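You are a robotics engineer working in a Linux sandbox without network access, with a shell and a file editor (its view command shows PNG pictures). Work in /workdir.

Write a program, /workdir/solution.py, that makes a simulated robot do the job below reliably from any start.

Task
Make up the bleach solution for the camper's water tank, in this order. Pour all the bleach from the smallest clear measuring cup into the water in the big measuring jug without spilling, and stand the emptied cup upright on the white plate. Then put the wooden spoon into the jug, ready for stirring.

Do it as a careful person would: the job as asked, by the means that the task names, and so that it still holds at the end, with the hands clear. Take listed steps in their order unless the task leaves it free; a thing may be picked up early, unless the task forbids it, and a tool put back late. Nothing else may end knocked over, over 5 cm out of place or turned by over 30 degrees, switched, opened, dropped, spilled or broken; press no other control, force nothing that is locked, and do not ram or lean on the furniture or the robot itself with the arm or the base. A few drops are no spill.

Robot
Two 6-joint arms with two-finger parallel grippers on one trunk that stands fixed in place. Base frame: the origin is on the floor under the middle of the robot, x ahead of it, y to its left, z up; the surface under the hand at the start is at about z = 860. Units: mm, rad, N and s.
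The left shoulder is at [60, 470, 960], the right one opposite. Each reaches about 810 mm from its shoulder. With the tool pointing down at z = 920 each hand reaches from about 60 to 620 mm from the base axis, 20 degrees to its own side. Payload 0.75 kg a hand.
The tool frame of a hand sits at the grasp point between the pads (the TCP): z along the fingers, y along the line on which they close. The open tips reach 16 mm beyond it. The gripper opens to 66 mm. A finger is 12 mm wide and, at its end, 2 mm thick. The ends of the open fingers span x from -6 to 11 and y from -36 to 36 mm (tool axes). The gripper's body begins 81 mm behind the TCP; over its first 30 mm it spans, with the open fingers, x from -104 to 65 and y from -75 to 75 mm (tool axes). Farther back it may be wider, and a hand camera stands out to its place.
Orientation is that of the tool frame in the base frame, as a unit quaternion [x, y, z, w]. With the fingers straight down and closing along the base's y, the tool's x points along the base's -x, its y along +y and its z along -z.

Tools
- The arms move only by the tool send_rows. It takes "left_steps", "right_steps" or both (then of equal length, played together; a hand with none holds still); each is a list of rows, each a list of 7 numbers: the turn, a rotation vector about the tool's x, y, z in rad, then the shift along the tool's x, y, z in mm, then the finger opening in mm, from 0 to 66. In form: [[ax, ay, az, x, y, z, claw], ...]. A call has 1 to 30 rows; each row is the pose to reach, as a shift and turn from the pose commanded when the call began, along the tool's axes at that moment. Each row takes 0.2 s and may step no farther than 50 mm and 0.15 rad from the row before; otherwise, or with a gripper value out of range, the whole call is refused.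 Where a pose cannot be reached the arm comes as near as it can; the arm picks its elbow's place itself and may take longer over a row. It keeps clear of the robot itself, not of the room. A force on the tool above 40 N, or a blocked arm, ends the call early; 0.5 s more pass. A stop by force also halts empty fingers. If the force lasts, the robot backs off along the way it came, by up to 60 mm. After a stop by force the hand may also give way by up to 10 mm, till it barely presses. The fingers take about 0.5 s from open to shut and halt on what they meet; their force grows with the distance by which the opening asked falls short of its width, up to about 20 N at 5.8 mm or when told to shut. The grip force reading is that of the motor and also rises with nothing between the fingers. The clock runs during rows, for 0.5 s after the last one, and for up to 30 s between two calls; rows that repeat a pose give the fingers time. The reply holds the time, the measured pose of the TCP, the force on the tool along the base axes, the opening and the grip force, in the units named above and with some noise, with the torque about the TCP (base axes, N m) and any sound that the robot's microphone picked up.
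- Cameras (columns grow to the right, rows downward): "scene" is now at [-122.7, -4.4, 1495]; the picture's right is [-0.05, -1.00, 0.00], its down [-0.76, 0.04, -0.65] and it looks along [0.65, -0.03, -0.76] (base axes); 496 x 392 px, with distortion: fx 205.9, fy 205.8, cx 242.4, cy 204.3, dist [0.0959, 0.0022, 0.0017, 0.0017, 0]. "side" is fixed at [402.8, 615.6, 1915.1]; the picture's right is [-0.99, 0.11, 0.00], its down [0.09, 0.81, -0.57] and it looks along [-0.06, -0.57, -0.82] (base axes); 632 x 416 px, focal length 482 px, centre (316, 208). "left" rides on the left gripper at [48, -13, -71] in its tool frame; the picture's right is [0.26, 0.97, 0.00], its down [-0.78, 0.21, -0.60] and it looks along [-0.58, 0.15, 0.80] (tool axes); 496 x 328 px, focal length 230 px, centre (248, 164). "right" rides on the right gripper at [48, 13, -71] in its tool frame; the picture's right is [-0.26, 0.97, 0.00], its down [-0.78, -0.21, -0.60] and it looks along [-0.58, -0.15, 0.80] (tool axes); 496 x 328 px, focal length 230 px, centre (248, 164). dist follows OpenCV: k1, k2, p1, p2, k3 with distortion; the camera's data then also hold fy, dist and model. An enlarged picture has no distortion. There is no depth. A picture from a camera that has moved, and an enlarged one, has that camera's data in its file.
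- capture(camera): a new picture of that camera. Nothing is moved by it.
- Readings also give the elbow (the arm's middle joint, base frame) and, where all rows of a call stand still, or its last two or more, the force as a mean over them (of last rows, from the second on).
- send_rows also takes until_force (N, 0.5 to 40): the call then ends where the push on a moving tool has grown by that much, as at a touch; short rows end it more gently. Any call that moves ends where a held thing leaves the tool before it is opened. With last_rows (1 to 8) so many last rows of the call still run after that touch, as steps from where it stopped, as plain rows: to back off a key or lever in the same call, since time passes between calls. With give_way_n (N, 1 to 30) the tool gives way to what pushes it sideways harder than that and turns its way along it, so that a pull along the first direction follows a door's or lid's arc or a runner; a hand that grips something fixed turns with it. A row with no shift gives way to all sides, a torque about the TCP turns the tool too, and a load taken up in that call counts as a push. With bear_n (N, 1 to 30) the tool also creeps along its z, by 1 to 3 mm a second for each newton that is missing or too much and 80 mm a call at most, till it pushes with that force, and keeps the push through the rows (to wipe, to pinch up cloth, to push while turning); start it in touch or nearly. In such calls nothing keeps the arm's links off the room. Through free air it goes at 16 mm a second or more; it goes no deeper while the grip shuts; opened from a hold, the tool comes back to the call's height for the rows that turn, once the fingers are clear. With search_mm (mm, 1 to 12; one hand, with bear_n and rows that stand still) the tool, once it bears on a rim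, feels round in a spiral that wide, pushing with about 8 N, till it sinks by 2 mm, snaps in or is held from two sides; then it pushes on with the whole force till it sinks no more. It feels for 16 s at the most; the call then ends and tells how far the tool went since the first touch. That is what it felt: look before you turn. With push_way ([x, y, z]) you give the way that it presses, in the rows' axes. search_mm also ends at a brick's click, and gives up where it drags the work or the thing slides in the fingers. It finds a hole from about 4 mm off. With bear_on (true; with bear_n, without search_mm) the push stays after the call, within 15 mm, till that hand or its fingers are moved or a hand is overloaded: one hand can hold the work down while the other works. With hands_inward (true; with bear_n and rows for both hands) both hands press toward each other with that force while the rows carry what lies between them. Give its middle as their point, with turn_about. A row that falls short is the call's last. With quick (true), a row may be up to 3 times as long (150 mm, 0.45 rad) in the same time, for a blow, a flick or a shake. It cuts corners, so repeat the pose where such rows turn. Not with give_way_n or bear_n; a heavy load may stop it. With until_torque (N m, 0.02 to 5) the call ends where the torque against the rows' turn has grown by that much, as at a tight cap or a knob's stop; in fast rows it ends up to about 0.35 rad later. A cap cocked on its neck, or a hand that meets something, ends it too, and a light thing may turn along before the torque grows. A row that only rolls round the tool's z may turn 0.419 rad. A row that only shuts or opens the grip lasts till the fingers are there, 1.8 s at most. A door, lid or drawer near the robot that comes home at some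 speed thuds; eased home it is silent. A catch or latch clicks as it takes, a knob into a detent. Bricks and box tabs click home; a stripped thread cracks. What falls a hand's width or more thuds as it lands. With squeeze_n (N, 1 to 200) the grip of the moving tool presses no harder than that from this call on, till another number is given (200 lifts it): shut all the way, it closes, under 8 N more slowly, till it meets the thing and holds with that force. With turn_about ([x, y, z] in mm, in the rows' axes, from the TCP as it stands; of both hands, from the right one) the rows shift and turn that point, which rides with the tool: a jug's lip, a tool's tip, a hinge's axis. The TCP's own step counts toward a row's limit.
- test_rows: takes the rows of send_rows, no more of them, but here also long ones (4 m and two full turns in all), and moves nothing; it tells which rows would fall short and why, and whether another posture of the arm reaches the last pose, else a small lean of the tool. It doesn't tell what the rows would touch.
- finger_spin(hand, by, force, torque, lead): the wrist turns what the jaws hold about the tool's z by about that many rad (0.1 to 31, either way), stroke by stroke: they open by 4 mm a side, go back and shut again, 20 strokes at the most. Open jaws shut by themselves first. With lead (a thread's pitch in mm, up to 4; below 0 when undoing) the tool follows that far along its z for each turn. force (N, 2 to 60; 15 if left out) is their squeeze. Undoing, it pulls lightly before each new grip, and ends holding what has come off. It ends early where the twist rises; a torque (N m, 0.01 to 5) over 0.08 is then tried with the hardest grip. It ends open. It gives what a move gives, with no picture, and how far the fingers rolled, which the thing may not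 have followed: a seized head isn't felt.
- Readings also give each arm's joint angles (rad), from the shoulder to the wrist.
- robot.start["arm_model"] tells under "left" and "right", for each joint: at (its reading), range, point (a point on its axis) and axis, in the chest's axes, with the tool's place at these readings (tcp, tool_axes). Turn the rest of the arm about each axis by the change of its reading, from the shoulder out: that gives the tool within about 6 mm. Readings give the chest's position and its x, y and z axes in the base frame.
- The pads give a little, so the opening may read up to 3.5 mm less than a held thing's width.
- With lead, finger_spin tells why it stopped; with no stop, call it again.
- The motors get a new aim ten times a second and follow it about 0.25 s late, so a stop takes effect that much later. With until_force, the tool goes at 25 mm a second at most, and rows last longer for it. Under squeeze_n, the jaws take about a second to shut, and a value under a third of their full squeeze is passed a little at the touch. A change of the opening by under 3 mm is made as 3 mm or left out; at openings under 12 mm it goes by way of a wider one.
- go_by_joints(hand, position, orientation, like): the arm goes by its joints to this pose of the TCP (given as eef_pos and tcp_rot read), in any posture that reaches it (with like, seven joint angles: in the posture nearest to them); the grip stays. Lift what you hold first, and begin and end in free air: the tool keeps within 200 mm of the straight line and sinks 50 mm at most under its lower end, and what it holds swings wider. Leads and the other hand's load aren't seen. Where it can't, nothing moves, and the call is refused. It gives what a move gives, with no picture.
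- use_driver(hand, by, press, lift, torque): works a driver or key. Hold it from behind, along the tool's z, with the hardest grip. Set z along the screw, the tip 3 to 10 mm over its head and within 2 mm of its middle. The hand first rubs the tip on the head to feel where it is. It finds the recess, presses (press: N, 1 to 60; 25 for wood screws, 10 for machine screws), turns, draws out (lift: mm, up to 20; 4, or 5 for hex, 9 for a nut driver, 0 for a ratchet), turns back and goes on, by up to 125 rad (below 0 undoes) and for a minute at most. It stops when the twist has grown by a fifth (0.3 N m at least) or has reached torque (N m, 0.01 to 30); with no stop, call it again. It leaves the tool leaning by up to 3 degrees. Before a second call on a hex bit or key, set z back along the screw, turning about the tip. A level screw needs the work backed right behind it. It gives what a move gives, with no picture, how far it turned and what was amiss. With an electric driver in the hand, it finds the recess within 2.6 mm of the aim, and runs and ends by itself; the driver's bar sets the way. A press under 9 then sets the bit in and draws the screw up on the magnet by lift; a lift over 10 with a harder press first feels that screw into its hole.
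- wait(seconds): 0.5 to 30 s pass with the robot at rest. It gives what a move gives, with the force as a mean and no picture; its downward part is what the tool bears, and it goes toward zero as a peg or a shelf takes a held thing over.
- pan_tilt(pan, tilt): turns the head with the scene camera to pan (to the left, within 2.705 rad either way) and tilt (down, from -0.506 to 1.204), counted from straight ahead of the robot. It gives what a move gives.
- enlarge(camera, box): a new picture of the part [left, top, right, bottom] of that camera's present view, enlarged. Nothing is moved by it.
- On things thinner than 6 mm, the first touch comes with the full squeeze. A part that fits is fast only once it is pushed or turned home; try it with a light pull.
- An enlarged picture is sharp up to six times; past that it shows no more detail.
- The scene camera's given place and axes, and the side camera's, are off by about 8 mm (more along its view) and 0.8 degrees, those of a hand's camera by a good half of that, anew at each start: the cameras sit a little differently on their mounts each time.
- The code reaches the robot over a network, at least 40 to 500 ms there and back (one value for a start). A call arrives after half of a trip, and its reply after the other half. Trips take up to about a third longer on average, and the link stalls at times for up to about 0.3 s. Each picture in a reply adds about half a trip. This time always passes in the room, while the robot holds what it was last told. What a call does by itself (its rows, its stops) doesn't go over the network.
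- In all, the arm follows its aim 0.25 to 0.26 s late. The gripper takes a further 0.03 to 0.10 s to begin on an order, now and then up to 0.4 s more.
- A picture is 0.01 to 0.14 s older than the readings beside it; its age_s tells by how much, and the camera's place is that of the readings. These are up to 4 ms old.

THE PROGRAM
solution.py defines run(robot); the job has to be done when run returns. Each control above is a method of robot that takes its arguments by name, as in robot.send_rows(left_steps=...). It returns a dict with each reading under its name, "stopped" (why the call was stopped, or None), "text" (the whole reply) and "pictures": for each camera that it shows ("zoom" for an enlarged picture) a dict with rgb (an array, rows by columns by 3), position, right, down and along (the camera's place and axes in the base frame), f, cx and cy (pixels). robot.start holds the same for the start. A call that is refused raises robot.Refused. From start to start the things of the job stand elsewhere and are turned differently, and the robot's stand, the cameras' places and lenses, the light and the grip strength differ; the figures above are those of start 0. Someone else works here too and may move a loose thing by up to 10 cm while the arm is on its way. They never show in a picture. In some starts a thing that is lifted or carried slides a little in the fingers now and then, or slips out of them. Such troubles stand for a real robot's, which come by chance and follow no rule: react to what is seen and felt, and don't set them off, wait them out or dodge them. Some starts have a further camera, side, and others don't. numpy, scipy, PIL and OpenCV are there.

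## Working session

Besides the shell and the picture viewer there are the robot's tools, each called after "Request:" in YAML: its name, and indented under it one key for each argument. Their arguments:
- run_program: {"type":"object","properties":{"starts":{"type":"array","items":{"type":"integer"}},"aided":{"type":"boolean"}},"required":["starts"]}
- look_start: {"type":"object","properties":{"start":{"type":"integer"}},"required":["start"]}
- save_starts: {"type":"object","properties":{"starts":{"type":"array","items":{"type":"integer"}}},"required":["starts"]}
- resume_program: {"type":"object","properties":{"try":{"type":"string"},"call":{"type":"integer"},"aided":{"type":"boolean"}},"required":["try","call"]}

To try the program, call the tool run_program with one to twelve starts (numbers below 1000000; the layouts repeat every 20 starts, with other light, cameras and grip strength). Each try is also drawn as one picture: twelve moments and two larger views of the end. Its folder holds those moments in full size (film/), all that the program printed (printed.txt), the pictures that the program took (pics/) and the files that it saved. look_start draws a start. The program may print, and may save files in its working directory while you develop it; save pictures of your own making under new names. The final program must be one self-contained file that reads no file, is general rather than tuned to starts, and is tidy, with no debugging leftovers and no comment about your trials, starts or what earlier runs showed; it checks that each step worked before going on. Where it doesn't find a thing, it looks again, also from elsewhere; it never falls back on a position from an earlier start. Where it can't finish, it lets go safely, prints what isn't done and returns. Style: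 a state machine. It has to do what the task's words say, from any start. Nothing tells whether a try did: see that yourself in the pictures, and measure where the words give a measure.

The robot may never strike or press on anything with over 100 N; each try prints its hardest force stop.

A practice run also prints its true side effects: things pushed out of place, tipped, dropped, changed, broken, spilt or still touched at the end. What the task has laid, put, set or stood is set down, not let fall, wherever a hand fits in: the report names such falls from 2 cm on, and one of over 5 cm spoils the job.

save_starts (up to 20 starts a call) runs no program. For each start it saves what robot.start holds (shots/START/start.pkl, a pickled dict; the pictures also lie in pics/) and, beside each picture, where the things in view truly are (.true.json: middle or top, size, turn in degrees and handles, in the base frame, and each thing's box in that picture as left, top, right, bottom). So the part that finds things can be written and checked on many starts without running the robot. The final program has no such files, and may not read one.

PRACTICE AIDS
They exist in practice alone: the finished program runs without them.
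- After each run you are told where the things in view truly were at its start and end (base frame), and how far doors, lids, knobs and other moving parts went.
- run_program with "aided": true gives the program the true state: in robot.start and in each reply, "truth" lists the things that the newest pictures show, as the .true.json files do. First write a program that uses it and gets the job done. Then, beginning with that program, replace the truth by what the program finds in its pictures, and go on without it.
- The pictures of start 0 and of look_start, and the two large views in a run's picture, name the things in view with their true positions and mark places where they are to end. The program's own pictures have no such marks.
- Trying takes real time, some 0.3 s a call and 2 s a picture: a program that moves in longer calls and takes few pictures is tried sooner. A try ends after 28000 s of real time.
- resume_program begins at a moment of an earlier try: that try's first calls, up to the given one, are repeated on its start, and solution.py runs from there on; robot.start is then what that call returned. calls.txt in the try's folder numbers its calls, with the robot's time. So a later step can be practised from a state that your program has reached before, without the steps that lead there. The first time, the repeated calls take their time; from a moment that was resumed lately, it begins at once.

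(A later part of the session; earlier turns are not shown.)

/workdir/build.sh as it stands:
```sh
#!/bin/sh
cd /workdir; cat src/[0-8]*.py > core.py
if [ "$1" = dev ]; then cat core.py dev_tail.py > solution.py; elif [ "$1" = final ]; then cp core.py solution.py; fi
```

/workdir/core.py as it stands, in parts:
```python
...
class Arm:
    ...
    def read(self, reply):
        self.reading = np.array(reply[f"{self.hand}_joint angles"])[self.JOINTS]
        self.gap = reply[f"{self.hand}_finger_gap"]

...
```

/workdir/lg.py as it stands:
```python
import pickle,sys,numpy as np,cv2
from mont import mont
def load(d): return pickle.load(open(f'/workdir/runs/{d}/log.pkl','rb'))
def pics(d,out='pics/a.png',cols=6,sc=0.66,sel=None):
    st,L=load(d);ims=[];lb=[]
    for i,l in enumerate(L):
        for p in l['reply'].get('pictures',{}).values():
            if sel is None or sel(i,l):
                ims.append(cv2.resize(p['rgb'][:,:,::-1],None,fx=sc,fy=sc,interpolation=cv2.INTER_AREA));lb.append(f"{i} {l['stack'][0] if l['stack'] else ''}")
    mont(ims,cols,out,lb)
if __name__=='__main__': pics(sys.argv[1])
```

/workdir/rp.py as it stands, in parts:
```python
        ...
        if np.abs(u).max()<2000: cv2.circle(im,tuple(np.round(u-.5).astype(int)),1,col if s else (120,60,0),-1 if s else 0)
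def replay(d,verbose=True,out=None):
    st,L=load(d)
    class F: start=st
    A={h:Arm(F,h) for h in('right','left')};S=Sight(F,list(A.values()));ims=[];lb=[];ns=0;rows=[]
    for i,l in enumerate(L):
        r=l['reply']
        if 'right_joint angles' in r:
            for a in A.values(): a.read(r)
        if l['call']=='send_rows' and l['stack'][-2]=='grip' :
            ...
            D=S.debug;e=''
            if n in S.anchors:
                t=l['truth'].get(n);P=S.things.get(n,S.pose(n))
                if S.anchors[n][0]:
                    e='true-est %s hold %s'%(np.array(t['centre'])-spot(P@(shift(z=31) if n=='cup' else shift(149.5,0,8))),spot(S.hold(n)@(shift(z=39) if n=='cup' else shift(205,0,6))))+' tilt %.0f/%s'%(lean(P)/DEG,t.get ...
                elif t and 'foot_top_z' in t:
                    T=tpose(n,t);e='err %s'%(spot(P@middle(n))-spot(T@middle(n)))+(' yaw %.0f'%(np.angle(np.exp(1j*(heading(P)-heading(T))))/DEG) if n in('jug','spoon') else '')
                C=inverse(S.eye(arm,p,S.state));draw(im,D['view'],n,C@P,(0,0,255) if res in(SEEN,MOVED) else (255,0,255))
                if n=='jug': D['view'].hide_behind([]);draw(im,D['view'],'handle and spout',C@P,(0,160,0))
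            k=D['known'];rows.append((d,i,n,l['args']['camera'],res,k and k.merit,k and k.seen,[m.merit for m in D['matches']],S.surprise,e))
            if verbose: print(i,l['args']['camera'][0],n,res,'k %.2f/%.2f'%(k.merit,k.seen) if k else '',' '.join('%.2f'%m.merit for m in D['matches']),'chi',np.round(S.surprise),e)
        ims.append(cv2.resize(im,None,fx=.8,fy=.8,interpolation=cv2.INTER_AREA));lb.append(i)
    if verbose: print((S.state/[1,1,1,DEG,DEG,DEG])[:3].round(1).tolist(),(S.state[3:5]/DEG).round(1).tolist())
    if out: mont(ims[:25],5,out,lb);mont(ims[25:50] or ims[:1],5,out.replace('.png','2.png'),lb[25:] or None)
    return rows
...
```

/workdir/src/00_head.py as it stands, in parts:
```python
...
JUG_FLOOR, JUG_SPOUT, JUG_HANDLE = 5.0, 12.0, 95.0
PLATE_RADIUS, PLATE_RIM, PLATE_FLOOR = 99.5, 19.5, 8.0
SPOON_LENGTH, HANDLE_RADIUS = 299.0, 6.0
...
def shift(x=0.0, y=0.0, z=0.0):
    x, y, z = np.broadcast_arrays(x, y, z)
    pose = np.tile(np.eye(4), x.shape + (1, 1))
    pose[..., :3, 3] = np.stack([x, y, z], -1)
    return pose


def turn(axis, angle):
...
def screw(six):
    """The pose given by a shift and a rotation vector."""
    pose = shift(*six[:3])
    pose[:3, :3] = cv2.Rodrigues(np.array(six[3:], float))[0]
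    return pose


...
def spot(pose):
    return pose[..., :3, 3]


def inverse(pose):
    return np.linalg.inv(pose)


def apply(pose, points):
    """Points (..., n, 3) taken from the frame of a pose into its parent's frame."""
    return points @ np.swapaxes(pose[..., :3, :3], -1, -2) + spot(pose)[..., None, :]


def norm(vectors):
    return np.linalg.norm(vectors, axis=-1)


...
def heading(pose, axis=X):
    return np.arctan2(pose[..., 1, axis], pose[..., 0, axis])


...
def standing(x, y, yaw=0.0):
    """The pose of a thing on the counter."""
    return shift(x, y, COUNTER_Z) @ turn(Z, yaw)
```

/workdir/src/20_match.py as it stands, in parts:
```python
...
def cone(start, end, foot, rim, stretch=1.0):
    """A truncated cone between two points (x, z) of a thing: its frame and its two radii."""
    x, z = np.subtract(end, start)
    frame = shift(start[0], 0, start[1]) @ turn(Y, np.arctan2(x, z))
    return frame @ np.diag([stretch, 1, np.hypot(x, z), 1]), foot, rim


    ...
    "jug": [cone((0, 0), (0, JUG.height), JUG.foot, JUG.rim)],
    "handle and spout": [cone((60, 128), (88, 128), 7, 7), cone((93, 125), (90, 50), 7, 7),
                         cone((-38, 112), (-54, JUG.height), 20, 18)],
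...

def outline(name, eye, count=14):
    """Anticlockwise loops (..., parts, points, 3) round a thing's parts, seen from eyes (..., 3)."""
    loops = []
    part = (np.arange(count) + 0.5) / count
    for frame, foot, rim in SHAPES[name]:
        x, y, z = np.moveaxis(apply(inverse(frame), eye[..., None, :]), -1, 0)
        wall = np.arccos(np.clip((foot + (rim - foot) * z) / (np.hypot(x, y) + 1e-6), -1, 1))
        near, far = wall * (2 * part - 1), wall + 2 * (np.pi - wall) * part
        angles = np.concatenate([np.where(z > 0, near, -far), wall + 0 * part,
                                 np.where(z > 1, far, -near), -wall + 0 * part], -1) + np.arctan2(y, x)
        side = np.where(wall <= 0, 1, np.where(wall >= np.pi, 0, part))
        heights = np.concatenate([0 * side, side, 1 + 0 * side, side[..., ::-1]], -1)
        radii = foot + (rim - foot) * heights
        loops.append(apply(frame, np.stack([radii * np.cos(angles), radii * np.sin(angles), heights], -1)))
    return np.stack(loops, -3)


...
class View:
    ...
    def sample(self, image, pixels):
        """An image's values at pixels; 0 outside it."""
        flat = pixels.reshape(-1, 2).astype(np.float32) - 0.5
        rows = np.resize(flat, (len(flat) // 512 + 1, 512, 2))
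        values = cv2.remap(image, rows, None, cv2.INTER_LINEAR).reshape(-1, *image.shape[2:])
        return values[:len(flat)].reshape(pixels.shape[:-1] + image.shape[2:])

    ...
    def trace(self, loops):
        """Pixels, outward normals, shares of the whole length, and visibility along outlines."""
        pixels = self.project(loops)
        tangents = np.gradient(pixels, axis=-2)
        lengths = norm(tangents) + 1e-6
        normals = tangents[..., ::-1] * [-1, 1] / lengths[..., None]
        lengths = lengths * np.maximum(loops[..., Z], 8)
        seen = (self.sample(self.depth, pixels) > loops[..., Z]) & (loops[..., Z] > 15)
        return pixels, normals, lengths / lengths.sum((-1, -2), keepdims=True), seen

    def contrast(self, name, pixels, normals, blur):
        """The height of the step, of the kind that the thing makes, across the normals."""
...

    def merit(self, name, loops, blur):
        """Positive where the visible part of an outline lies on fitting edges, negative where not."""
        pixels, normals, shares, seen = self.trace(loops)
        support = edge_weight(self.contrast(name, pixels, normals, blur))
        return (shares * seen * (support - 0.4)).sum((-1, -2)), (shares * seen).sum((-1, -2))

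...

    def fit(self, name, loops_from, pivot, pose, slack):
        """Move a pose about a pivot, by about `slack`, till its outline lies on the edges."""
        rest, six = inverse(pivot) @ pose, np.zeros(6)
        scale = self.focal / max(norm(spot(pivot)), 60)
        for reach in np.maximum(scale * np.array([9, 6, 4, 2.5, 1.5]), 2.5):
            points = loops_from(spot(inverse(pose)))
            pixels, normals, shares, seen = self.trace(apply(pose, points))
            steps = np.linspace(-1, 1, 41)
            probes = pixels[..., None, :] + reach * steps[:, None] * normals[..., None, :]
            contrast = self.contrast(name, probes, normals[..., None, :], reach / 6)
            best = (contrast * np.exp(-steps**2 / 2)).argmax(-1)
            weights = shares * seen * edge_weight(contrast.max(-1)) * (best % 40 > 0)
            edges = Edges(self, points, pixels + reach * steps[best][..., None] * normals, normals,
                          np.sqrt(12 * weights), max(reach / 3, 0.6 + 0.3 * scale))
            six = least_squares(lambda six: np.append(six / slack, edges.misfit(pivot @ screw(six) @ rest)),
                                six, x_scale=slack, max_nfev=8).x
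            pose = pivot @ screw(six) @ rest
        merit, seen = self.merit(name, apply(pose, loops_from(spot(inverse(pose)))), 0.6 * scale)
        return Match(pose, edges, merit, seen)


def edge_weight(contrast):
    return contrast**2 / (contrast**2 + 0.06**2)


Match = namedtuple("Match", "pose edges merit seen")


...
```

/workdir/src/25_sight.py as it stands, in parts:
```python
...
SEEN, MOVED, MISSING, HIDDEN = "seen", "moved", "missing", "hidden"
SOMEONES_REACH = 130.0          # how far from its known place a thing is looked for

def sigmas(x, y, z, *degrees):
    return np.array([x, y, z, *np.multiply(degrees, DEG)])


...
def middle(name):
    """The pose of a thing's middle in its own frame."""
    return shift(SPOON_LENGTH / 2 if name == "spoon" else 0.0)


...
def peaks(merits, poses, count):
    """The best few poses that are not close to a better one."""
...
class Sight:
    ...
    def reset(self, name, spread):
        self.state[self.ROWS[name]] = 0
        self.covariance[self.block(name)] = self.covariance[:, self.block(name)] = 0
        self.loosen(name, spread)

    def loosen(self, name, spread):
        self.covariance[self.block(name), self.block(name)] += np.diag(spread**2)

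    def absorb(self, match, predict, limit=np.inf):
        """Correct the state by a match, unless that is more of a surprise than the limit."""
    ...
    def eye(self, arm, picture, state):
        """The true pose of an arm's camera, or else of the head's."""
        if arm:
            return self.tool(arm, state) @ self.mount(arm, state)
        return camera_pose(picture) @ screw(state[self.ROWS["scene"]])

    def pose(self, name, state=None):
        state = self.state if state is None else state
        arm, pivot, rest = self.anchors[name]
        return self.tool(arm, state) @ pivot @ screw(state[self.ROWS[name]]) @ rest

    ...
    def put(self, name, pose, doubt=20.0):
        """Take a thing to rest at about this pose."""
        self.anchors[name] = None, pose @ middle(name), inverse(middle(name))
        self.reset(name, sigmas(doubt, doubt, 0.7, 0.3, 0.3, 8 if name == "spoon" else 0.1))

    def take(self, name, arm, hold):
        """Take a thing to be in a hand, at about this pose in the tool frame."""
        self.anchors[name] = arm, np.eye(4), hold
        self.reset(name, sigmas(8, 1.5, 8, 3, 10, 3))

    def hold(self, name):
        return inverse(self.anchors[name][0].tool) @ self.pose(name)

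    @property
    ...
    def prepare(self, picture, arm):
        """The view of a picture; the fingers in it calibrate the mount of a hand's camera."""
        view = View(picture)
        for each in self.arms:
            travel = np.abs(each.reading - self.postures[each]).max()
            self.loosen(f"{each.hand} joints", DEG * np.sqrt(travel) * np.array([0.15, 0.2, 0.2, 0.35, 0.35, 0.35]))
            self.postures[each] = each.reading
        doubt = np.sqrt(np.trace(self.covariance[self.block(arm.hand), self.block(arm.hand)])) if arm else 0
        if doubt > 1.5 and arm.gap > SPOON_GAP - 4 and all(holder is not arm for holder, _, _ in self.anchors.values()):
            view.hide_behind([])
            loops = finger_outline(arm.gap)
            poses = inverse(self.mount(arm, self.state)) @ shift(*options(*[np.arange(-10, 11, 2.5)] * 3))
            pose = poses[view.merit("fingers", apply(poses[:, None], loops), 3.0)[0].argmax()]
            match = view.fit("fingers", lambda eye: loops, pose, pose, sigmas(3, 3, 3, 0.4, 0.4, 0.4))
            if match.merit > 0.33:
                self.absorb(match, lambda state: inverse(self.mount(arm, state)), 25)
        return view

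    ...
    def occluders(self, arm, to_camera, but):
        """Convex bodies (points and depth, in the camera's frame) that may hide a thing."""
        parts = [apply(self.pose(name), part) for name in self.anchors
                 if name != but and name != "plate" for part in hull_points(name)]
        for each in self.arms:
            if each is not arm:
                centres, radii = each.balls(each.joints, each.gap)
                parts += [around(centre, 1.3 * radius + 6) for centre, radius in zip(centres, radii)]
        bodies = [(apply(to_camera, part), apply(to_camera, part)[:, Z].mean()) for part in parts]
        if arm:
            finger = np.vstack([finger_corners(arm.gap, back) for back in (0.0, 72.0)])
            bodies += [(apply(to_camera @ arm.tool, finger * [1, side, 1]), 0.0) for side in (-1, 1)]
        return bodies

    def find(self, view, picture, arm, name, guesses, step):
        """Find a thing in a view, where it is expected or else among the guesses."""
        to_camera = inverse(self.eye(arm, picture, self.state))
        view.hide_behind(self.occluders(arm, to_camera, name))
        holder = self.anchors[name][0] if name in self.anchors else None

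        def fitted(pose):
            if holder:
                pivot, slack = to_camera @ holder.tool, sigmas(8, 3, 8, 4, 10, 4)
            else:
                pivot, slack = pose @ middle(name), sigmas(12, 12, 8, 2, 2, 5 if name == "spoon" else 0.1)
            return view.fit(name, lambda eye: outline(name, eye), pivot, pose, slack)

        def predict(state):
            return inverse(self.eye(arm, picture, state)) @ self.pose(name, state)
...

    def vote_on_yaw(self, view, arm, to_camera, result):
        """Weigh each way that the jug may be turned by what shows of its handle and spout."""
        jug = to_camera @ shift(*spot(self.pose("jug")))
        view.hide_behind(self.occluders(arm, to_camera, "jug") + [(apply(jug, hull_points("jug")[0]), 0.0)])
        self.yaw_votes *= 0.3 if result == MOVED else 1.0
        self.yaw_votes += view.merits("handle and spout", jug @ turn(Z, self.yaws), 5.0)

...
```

View /workdir/pics/a.png

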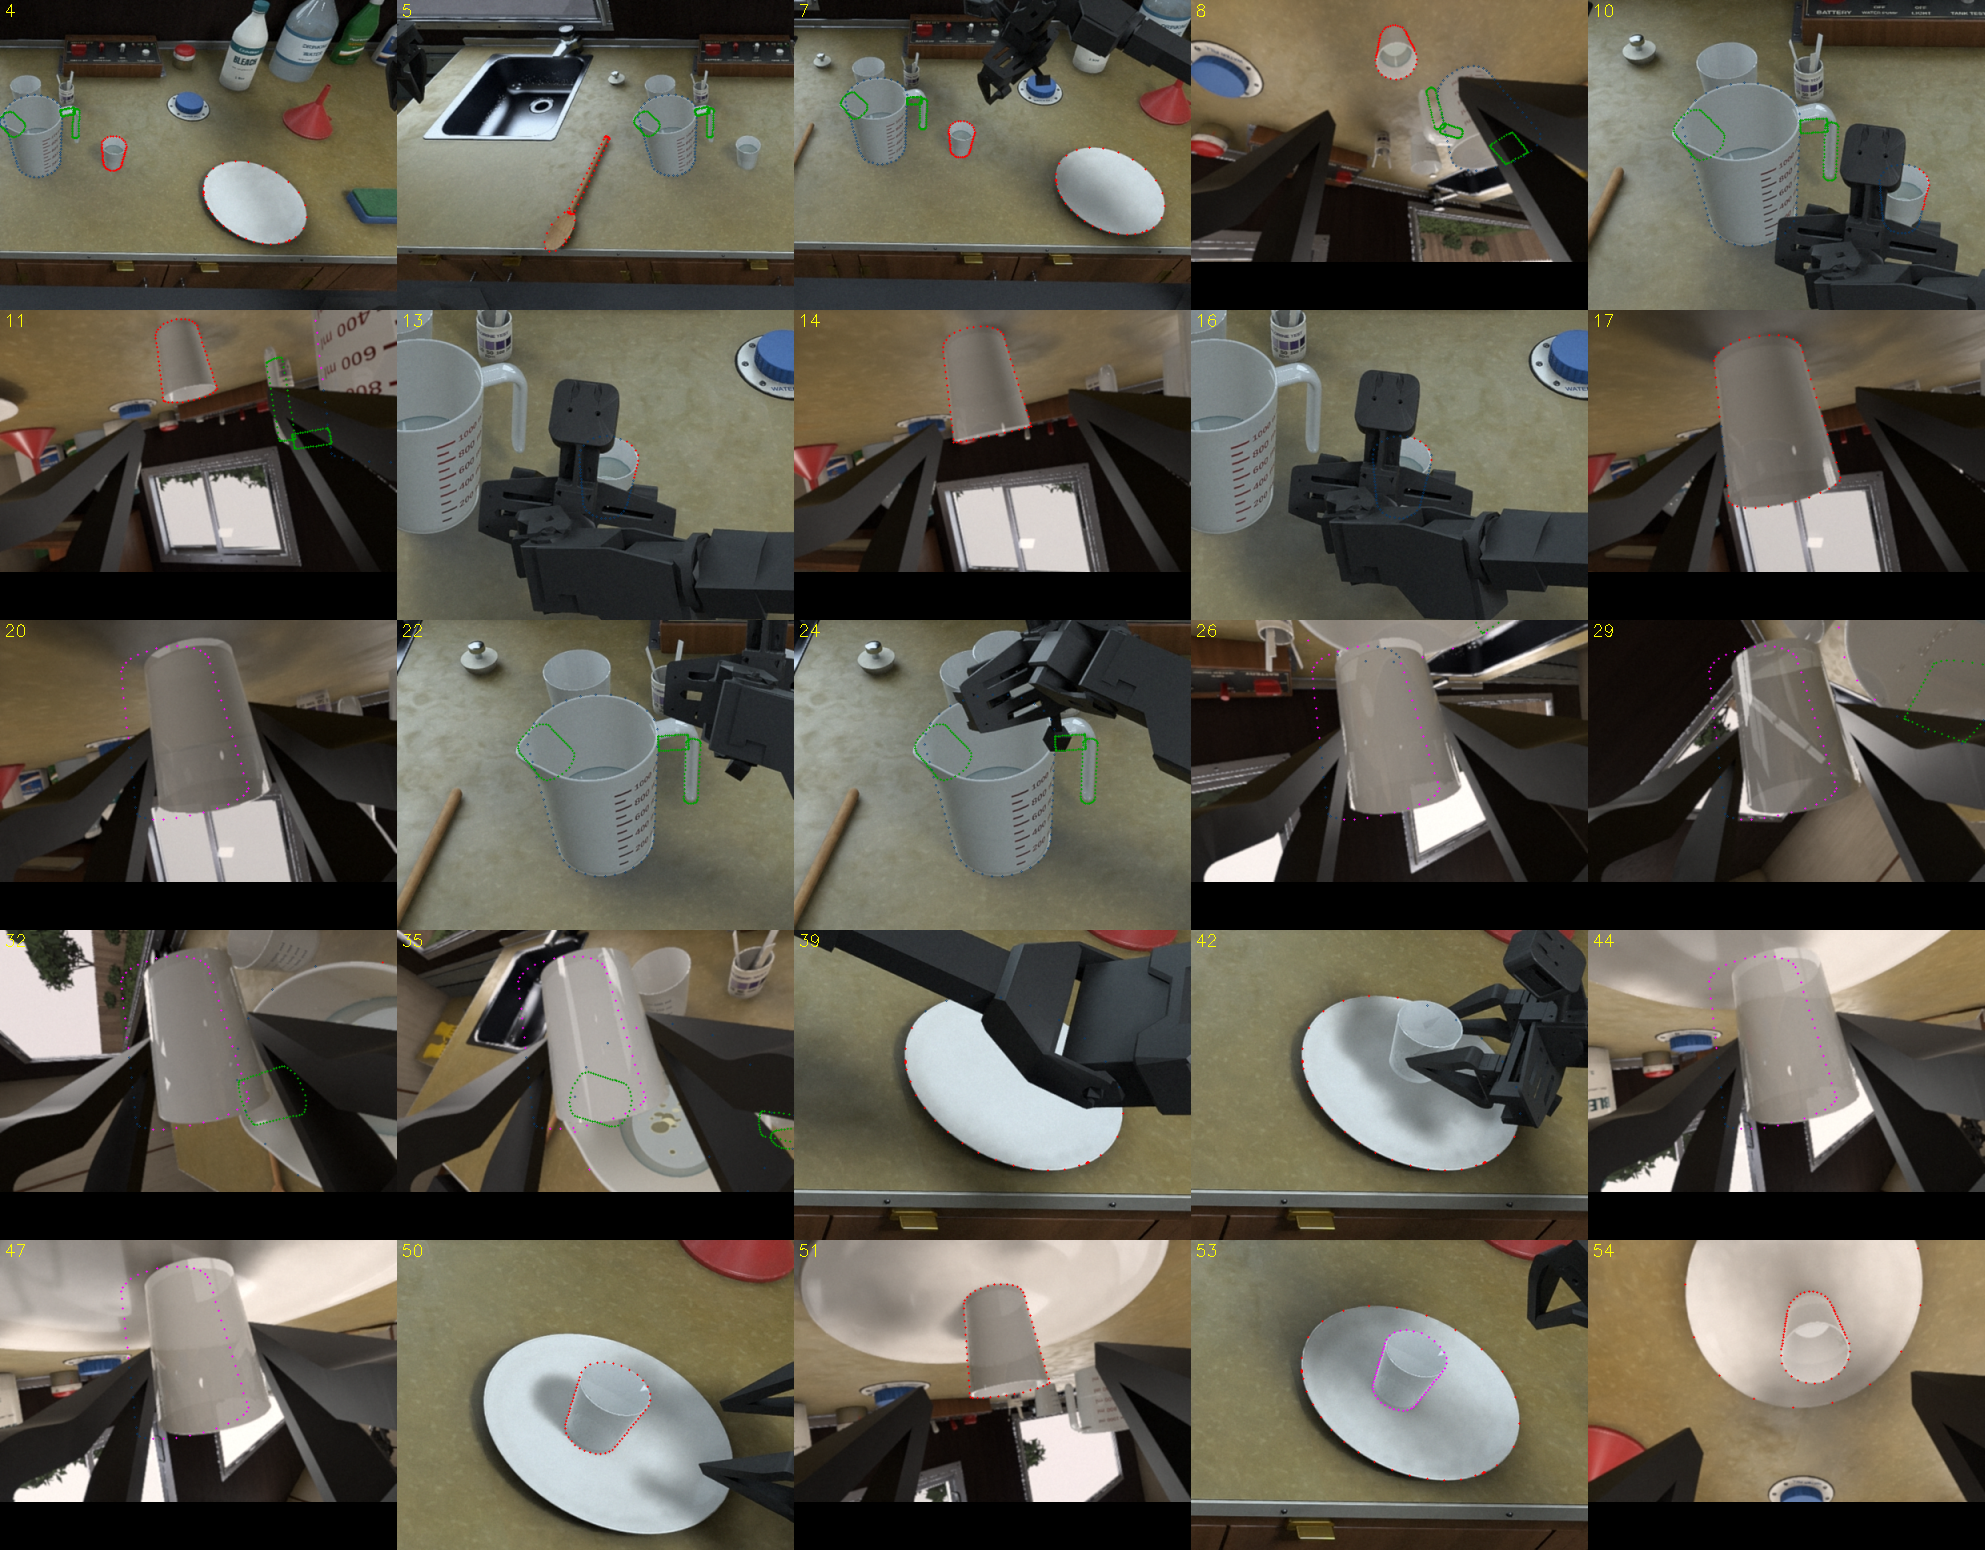

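View /workdir/pics/a2.png

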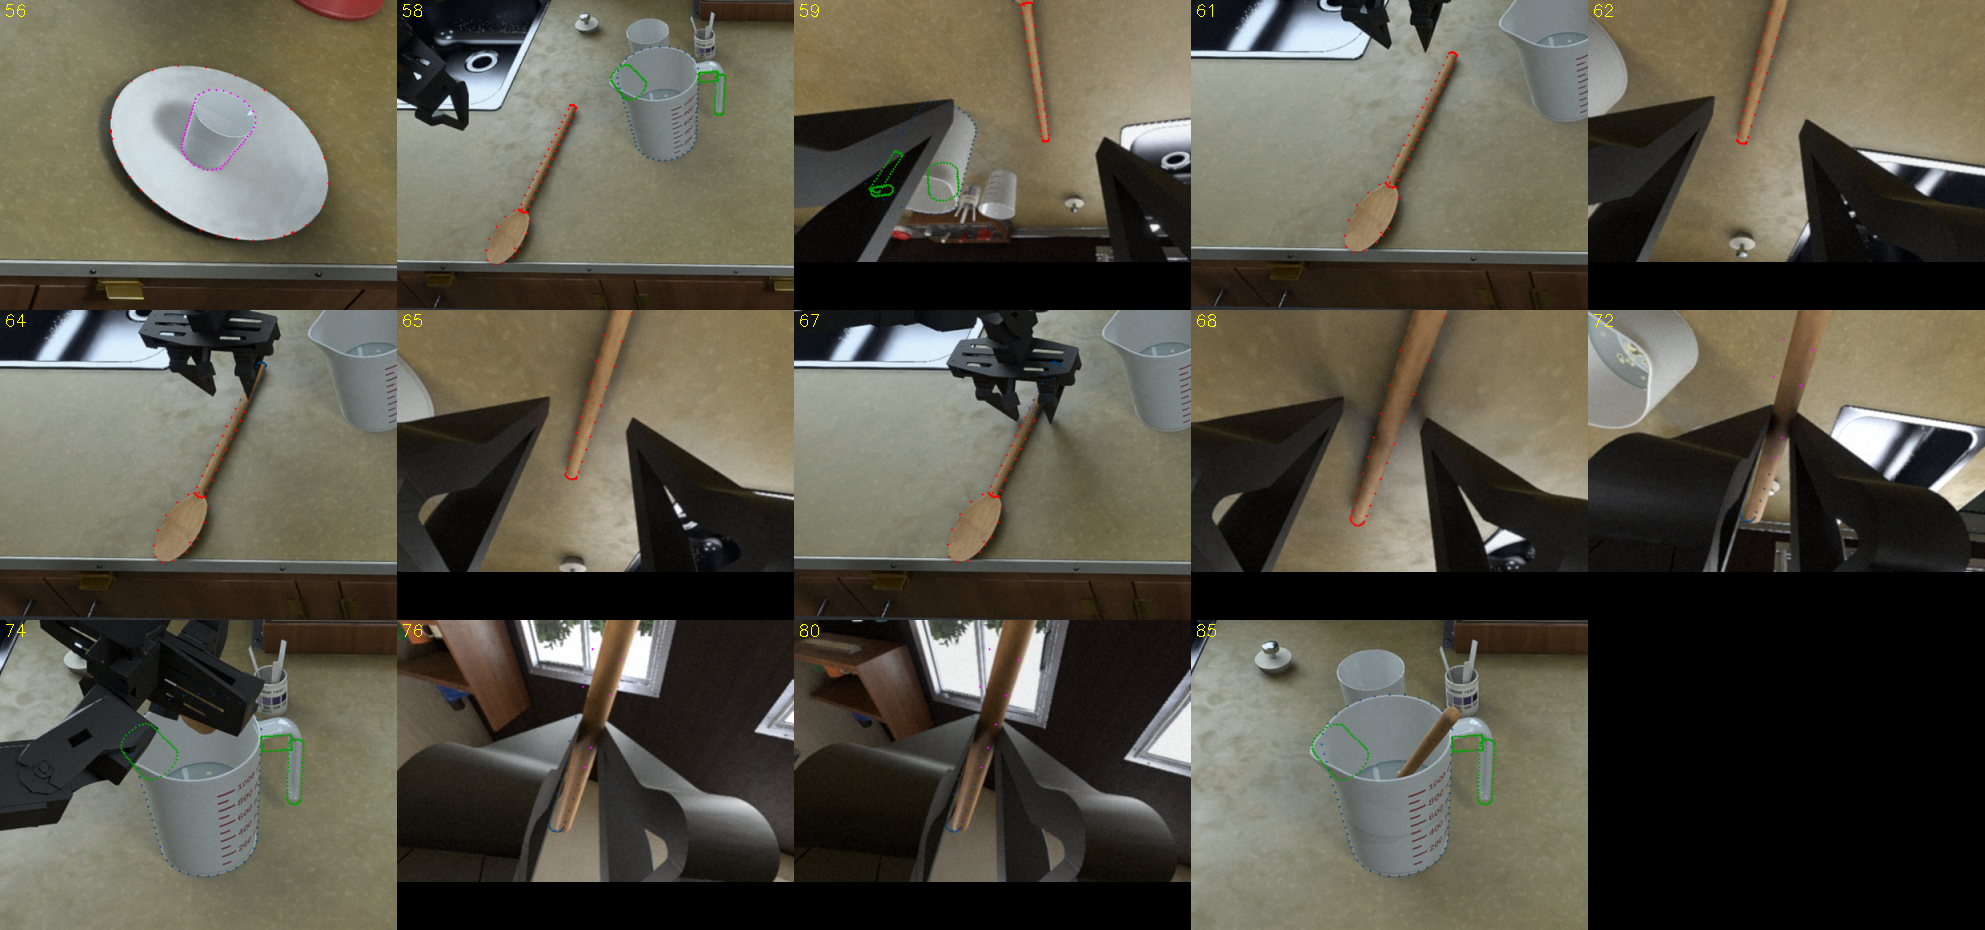

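```bash
cd /workdir && python3 - <<'E'
s=open('src/20_match.py').read()
s=s.replace('''[cone((60, 128), (88, 128), 7, 7), cone((93, 125), (90, 50), 7, 7),''','''[cone((62, 137), (86, 137), 7, 7), cone((94, 125), (92, 48), 7, 7),''')
s=s.replace('def outline(name, eye, count=14):','def outline(name, eye, count=30):')
s=s.replace('''        """Pixels, outward normals, shares of the whole length, and visibility along outlines."""''','''        """The pixels along outlines, their outward normals, the mm they stand for, and which are seen."""''')
s=s.replace('''        lengths = lengths * np.maximum(loops[..., Z], 8)
        seen = (self.sample(self.depth, pixels) > loops[..., Z]) & (loops[..., Z] > 15)
        return pixels, normals, lengths / lengths.sum((-1, -2), keepdims=True), seen
''','''        seen = (self.sample(self.depth, pixels) > loops[..., Z]) & (loops[..., Z] > 15)
        return pixels, normals, lengths * np.maximum(loops[..., Z], 8) / self.focal, seen
''')
a=s.index('    def merit(self');b=s.index('    def fit(self')
s=s[:a]+'''    def rate(self, name, loops, blur):
        """The mm of outlines that lie on fitting edges, that can be seen, and that there are."""
        pixels, normals, lengths, seen = self.trace(loops)
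        support = edge_weight(self.contrast(name, pixels, normals, blur))
        return Rating(*((lengths * share).sum((-1, -2)) for share in (seen * support, seen, 1)))

    def merits(self, name, poses, step):
        """The merits of many poses of a thing that lie about `step` mm apart."""
        blur = 0.4 * step * self.focal / np.median(norm(spot(poses)))
        count = 6 if len(poses) > 20000 else 12
        return np.concatenate([
            self.rate(name, apply(some[:, None], outline(name, spot(inverse(some)), count)), blur).merit
            for some in np.array_split(poses, len(poses) // 2000 + 1)])

'''+s[b:]
s=s.replace('pixels, normals, shares, seen = self.trace(apply(pose, points))','pixels, normals, lengths, seen = self.trace(apply(pose, points))')
s=s.replace('weights = shares * seen','weights = lengths * seen').replace('np.sqrt(12 * weights)','np.sqrt(weights / 18)')
s=s.replace('''        merit, seen = self.merit(name, apply(pose, loops_from(spot(inverse(pose)))), 0.6 * scale)
        return Match(pose, edges, merit, seen)''','''        return Match(pose, edges, self.rate(name, apply(pose, loops_from(spot(inverse(pose)))), 0.6 * scale))''')
s=s.replace('''Match = namedtuple("Match", "pose edges merit seen")
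''','''Match = namedtuple("Match", "pose edges rating")


class Rating(namedtuple("Rating", "matched seen whole")):
    @property
    def merit(self):
        return self.matched - 0.4 * self.seen

    def passes(self, share, length):
        """Whether at least that share of the visible outline is matched, and so many mm."""
        return self.matched > max(share * self.seen, length)
''')
open('src/20_match.py','w').write(s)
s=open('src/25_sight.py').read()
s=s.replace('view.merit("fingers", apply(poses[:, None], loops), 3.0)[0].argmax()','view.rate("fingers", apply(poses[:, None], loops), 3.0).merit.argmax()')
s=s.replace('if match.merit > 0.33:','if match.rating.passes(0.73, 80):')
s=s.replace('''        """Take a thing to be in a hand, at about this pose in the tool frame."""
''','''        """Take a thing to be in a hand, at about this pose in the tool frame but centred by the fingers."""
        hold = turn(X, np.arctan2(hold[Y, Z], hold[Z, Z]) * 0) @ hold
''')
a=s.index('        hold = turn(X, np.arc');b=s.index('        self.reset(name, sigmas(8, 1.5')
s=s[:a]+'''        axis = hold[:3, X if name == "spoon" else Z]
        level = screw(np.append([0, 0, 0], np.cross(axis, axis * [1, 0, 1]))) @ hold
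        self.anchors[name] = arm, np.eye(4), shift(y=-spot(level)[Y]) @ level
'''+s[b:]
s=s.replace('''        if arm:
            finger = np''','''        if arm and self.holder(but) is not arm:
            finger = np''')
s=s.replace('''    def hold(self, name):
        return inverse(self.anchors[name][0].tool) @ self.pose(name)
''','''    def holder(self, name):
        return self.anchors[name][0] if name in self.anchors else None

    def hold(self, name):
        return inverse(self.holder(name).tool) @ self.pose(name)
''')
a=s.index('        holder = self.anchors[name][0] if name in self.anchors else None\n\n        def fitted');b=s.index('    def vote_on_yaw')
s=s[:a]+'''        holder = self.holder(name)

        def fitted(pose):
            if holder:
                pivot, slack = to_camera @ holder.tool, sigmas(8, 3, 8, 4, 10, 4)
            else:
                pivot, slack = pose @ middle(name), sigmas(12, 12, 8, 2, 2, 5 if name == "spoon" else 0.1)
            return view.fit(name, lambda eye: outline(name, eye), pivot, pose, slack)

        def predict(state):
            return inverse(self.eye(arm, picture, state)) @ self.pose(name, state)

        guesses = to_camera @ guesses
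        matches = [fitted(pose) for pose in peaks(view.merits(name, guesses, step), guesses, 3)]
        known = fitted(predict(self.state)) if name in self.anchors else None
        self.debug = dict(known=known, matches=matches, view=view)
        self.surprise = np.nan
        clear = [match for match in matches if match.rating.passes(*SURE[name])]
        best = max(clear, key=lambda match: match.rating.merit, default=None)
        if known and (not best or known.rating.merit > 0.85 * best.rating.merit - 5):
            best = known
        if known:
            self.loosen(name, sigmas(2, 0, 2, 0, 2, 0) if holder else sigmas(0.7, 0.7, 0, 0, 0, 0.3 * (name == "spoon")))
        if known and best.rating.passes(0.52, 45) and self.absorb(best, predict, 20):
            result = SEEN
        elif best and best.rating.passes(*SURE[name]):
            self.replace(name, inverse(to_camera) @ best.pose)
            first = self.surprise
            self.absorb(best, predict)
            self.surprise = first, self.surprise
            result = MOVED
        else:
            return HIDDEN if known and known.rating.seen < 0.55 * known.rating.whole else MISSING
        if name == "jug":
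            self.vote_on_yaw(view, arm, inverse(self.eye(arm, picture, self.state)), result)
        return result

    def replace(self, name, pose):
        """Start afresh with a thing that has turned up at about this pose."""
        holder = self.holder(name)
        if holder:
            self.take(name, holder, inverse(holder.tool) @ pose)
        else:
            x, y, _ = spot(pose @ middle(name))
            on_plate = name == "cup" and "plate" in self.anchors and norm(spot(self.pose("plate"))[:2] - (x, y)) < 60
            self.put(name, shift(z=PLATE_FLOOR * on_plate) @ standing(x, y, heading(pose)) @ inverse(middle(name)), 40.0)

'''+s[b:]
s=s.replace('''SOMEONES_REACH = 130.0 ''','''SURE = {"cup": (0.7, 120), "jug": (0.6, 220), "plate": (0.75, 220), "spoon": (0.62, 110)}
SOMEONES_REACH = 130.0 ''')
open('src/25_sight.py','w').write(s)
s=open('rp.py').read()
s=s.replace("res,k and k.merit,k and k.seen,[m.merit for m in D['matches']]","res,k and k.rating,[m.rating for m in D['matches']]")
s=s.replace("'k %.2f/%.2f'%(k.merit,k.seen) if k else '',' '.join('%.2f'%m.merit for m in D['matches'])","'k '+fr(k.rating) if k else '',' '.join(fr(m.rating) for m in D['matches'])")
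s=s.replace("def replay(","def fr(r): return '%.2f/%.0f'%(r.matched/(r.seen+1e-9),r.seen)\ndef replay(")
s=s.replace("if n=='jug': D['view']","if n=='jug' and res in(SEEN,MOVED): D['view']")
open('rp.py','w').write(s)
E
sed -i 's/PLATE_RIM, PLATE_FLOOR = 99.5, 19.5, 8.0/PLATE_RIM, PLATE_FLOOR = 99.5, 19.5, 6.0/' src/00_head.py
./build.sh; python3 rp.py 005_start4
```

```text
4 s plate moved  0.99/537 0.87/546 0.99/537 chi [nan  0.] err [-13.  -2.   0.]
4 s jug moved  0.78/508 chi [nan  1.] err [-12.  -3.   0.] yaw 6
4 s cup moved  0.90/221 0.46/228 0.66/72 chi [nan  0.] err [-14.  -2.  -0.]
5 s jug seen k 0.77/508 0.76/508 0.47/549 0.47/546 chi 1.0 err [-11.  -3.   0.] yaw 6
5 s spoon moved  0.77/571 0.78/574 0.73/586 chi [nan  1.] err [-13.  -3.  -0.] yaw -0
7 s cup seen k 0.91/221 0.91/221 chi 0.0 err [-12.  -2.  -0.]
7 s jug seen k 0.75/508 0.75/508 chi 1.0 err [-10.  -3.   0.] yaw 90
7 s plate seen k 0.99/535 0.99/535 0.95/544 0.99/535 chi 3.0 err [-11.  -3.   0.]
8 r cup seen k 0.92/223 0.92/223 chi 0.0 err [-10.  -2.  -0.]
8 r jug hidden k 0.22/110 0.54/107 0.37/92 chi nan err [-8. -3. -0.] yaw 90
8 r plate seen k 0.99/168 0.83/186 0.99/168 chi 3.0 err [-6. -4.  0.]
10 s cup seen k 0.95/59 0.95/59 0.55/65 0.51/52 chi 0.0 err [-7. -4.  0.]
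10 s jug seen k 0.71/508 0.71/508 chi 3.0 err [-6. -4. -0.] yaw 90
11 r cup seen k 0.42/204 0.87/217 0.63/239 0.53/28 chi 4.0 err [-1. -2. -0.]
11 r jug hidden k 0.00/0 0.34/64 0.15/30 chi nan err [-0. -2. -0.] yaw 90
13 s cup hidden k 0.96/23 0.96/23 0.91/41 0.98/7 chi nan err [-1. -2. -0.]
14 r cup seen k 0.89/198 0.89/198 0.56/232 0.53/230 chi 4.0 err [ 2.  1. -0.]
16 s cup hidden k 0.00/7 0.98/35 0.97/24 0.65/40 chi nan err [ -9. -11.  -0.]
17 r cup moved k 0.56/163 0.88/197 0.35/19 0.39/215 chi [135.   0.] err [ 3. -0. -0.]
20 r cup seen k 0.84/212 0.84/212 0.84/212 0.51/203 chi 0.0 true-est [-3. -0. -0.] hold [-6. -0. 17.] tilt 0/0
22 s jug seen k 0.72/508 0.72/508 chi 0.0 err [ 2. -0. -0.] yaw 6
24 s jug seen k 0.73/416 0.73/416 chi 0.0 err [ 2. -0. -0.] yaw 6
26 r cup seen k 0.66/182 0.66/182 0.68/181 0.64/181 chi 0.0 true-est [-3. -1.  0.] hold [-6. -0. 17.] tilt 2/2
26 r jug hidden k 0.52/50 0.61/212 0.76/134 0.59/220 chi nan err [ 2. -0. -0.] yaw 6
29 r cup seen k 0.73/213 0.76/213 0.71/212 0.77/214 chi 1.0 true-est [-1. -2.  1.] hold [-6. -0. 17.] tilt 47/47
29 r jug seen k 0.91/78 0.91/78 0.27/86 0.37/22 chi 1.0 err [ 1. -1.  0.] yaw 90
32 r cup seen k 0.83/213 0.83/212 0.83/213 0.61/227 chi 2.0 true-est [-3.  0.  3.] hold [-7. -0. 18.] tilt 93/92
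32 r jug seen k 0.94/63 0.60/73 0.95/53 0.42/32 chi 0.0 err [ 1. -1.  0.] yaw 89
35 r cup seen k 0.79/212 0.80/212 0.80/212 0.79/213 chi 1.0 true-est [-3. -0.  2.] hold [-7. -0. 18.] tilt 121/121
35 r jug seen k 0.91/151 0.92/149 0.21/86 0.30/123 chi 2.0 err [ 2.  2. -0.] yaw 95
[[-1.1, 0.1, 18.7, 0.5, -0.1, -0.1], [-1.2, 2.4, 9.2, -0.0, 0.2, 0.3], [0.0, 0.0, 0.0, 0.0, 0.0, 0.0]] [[1.1, -0.0, -0.2, -2.7, -1.6, 2.2], [0.0, 0.0, 0.0, 0.0, 0.0, 0.0]]
```

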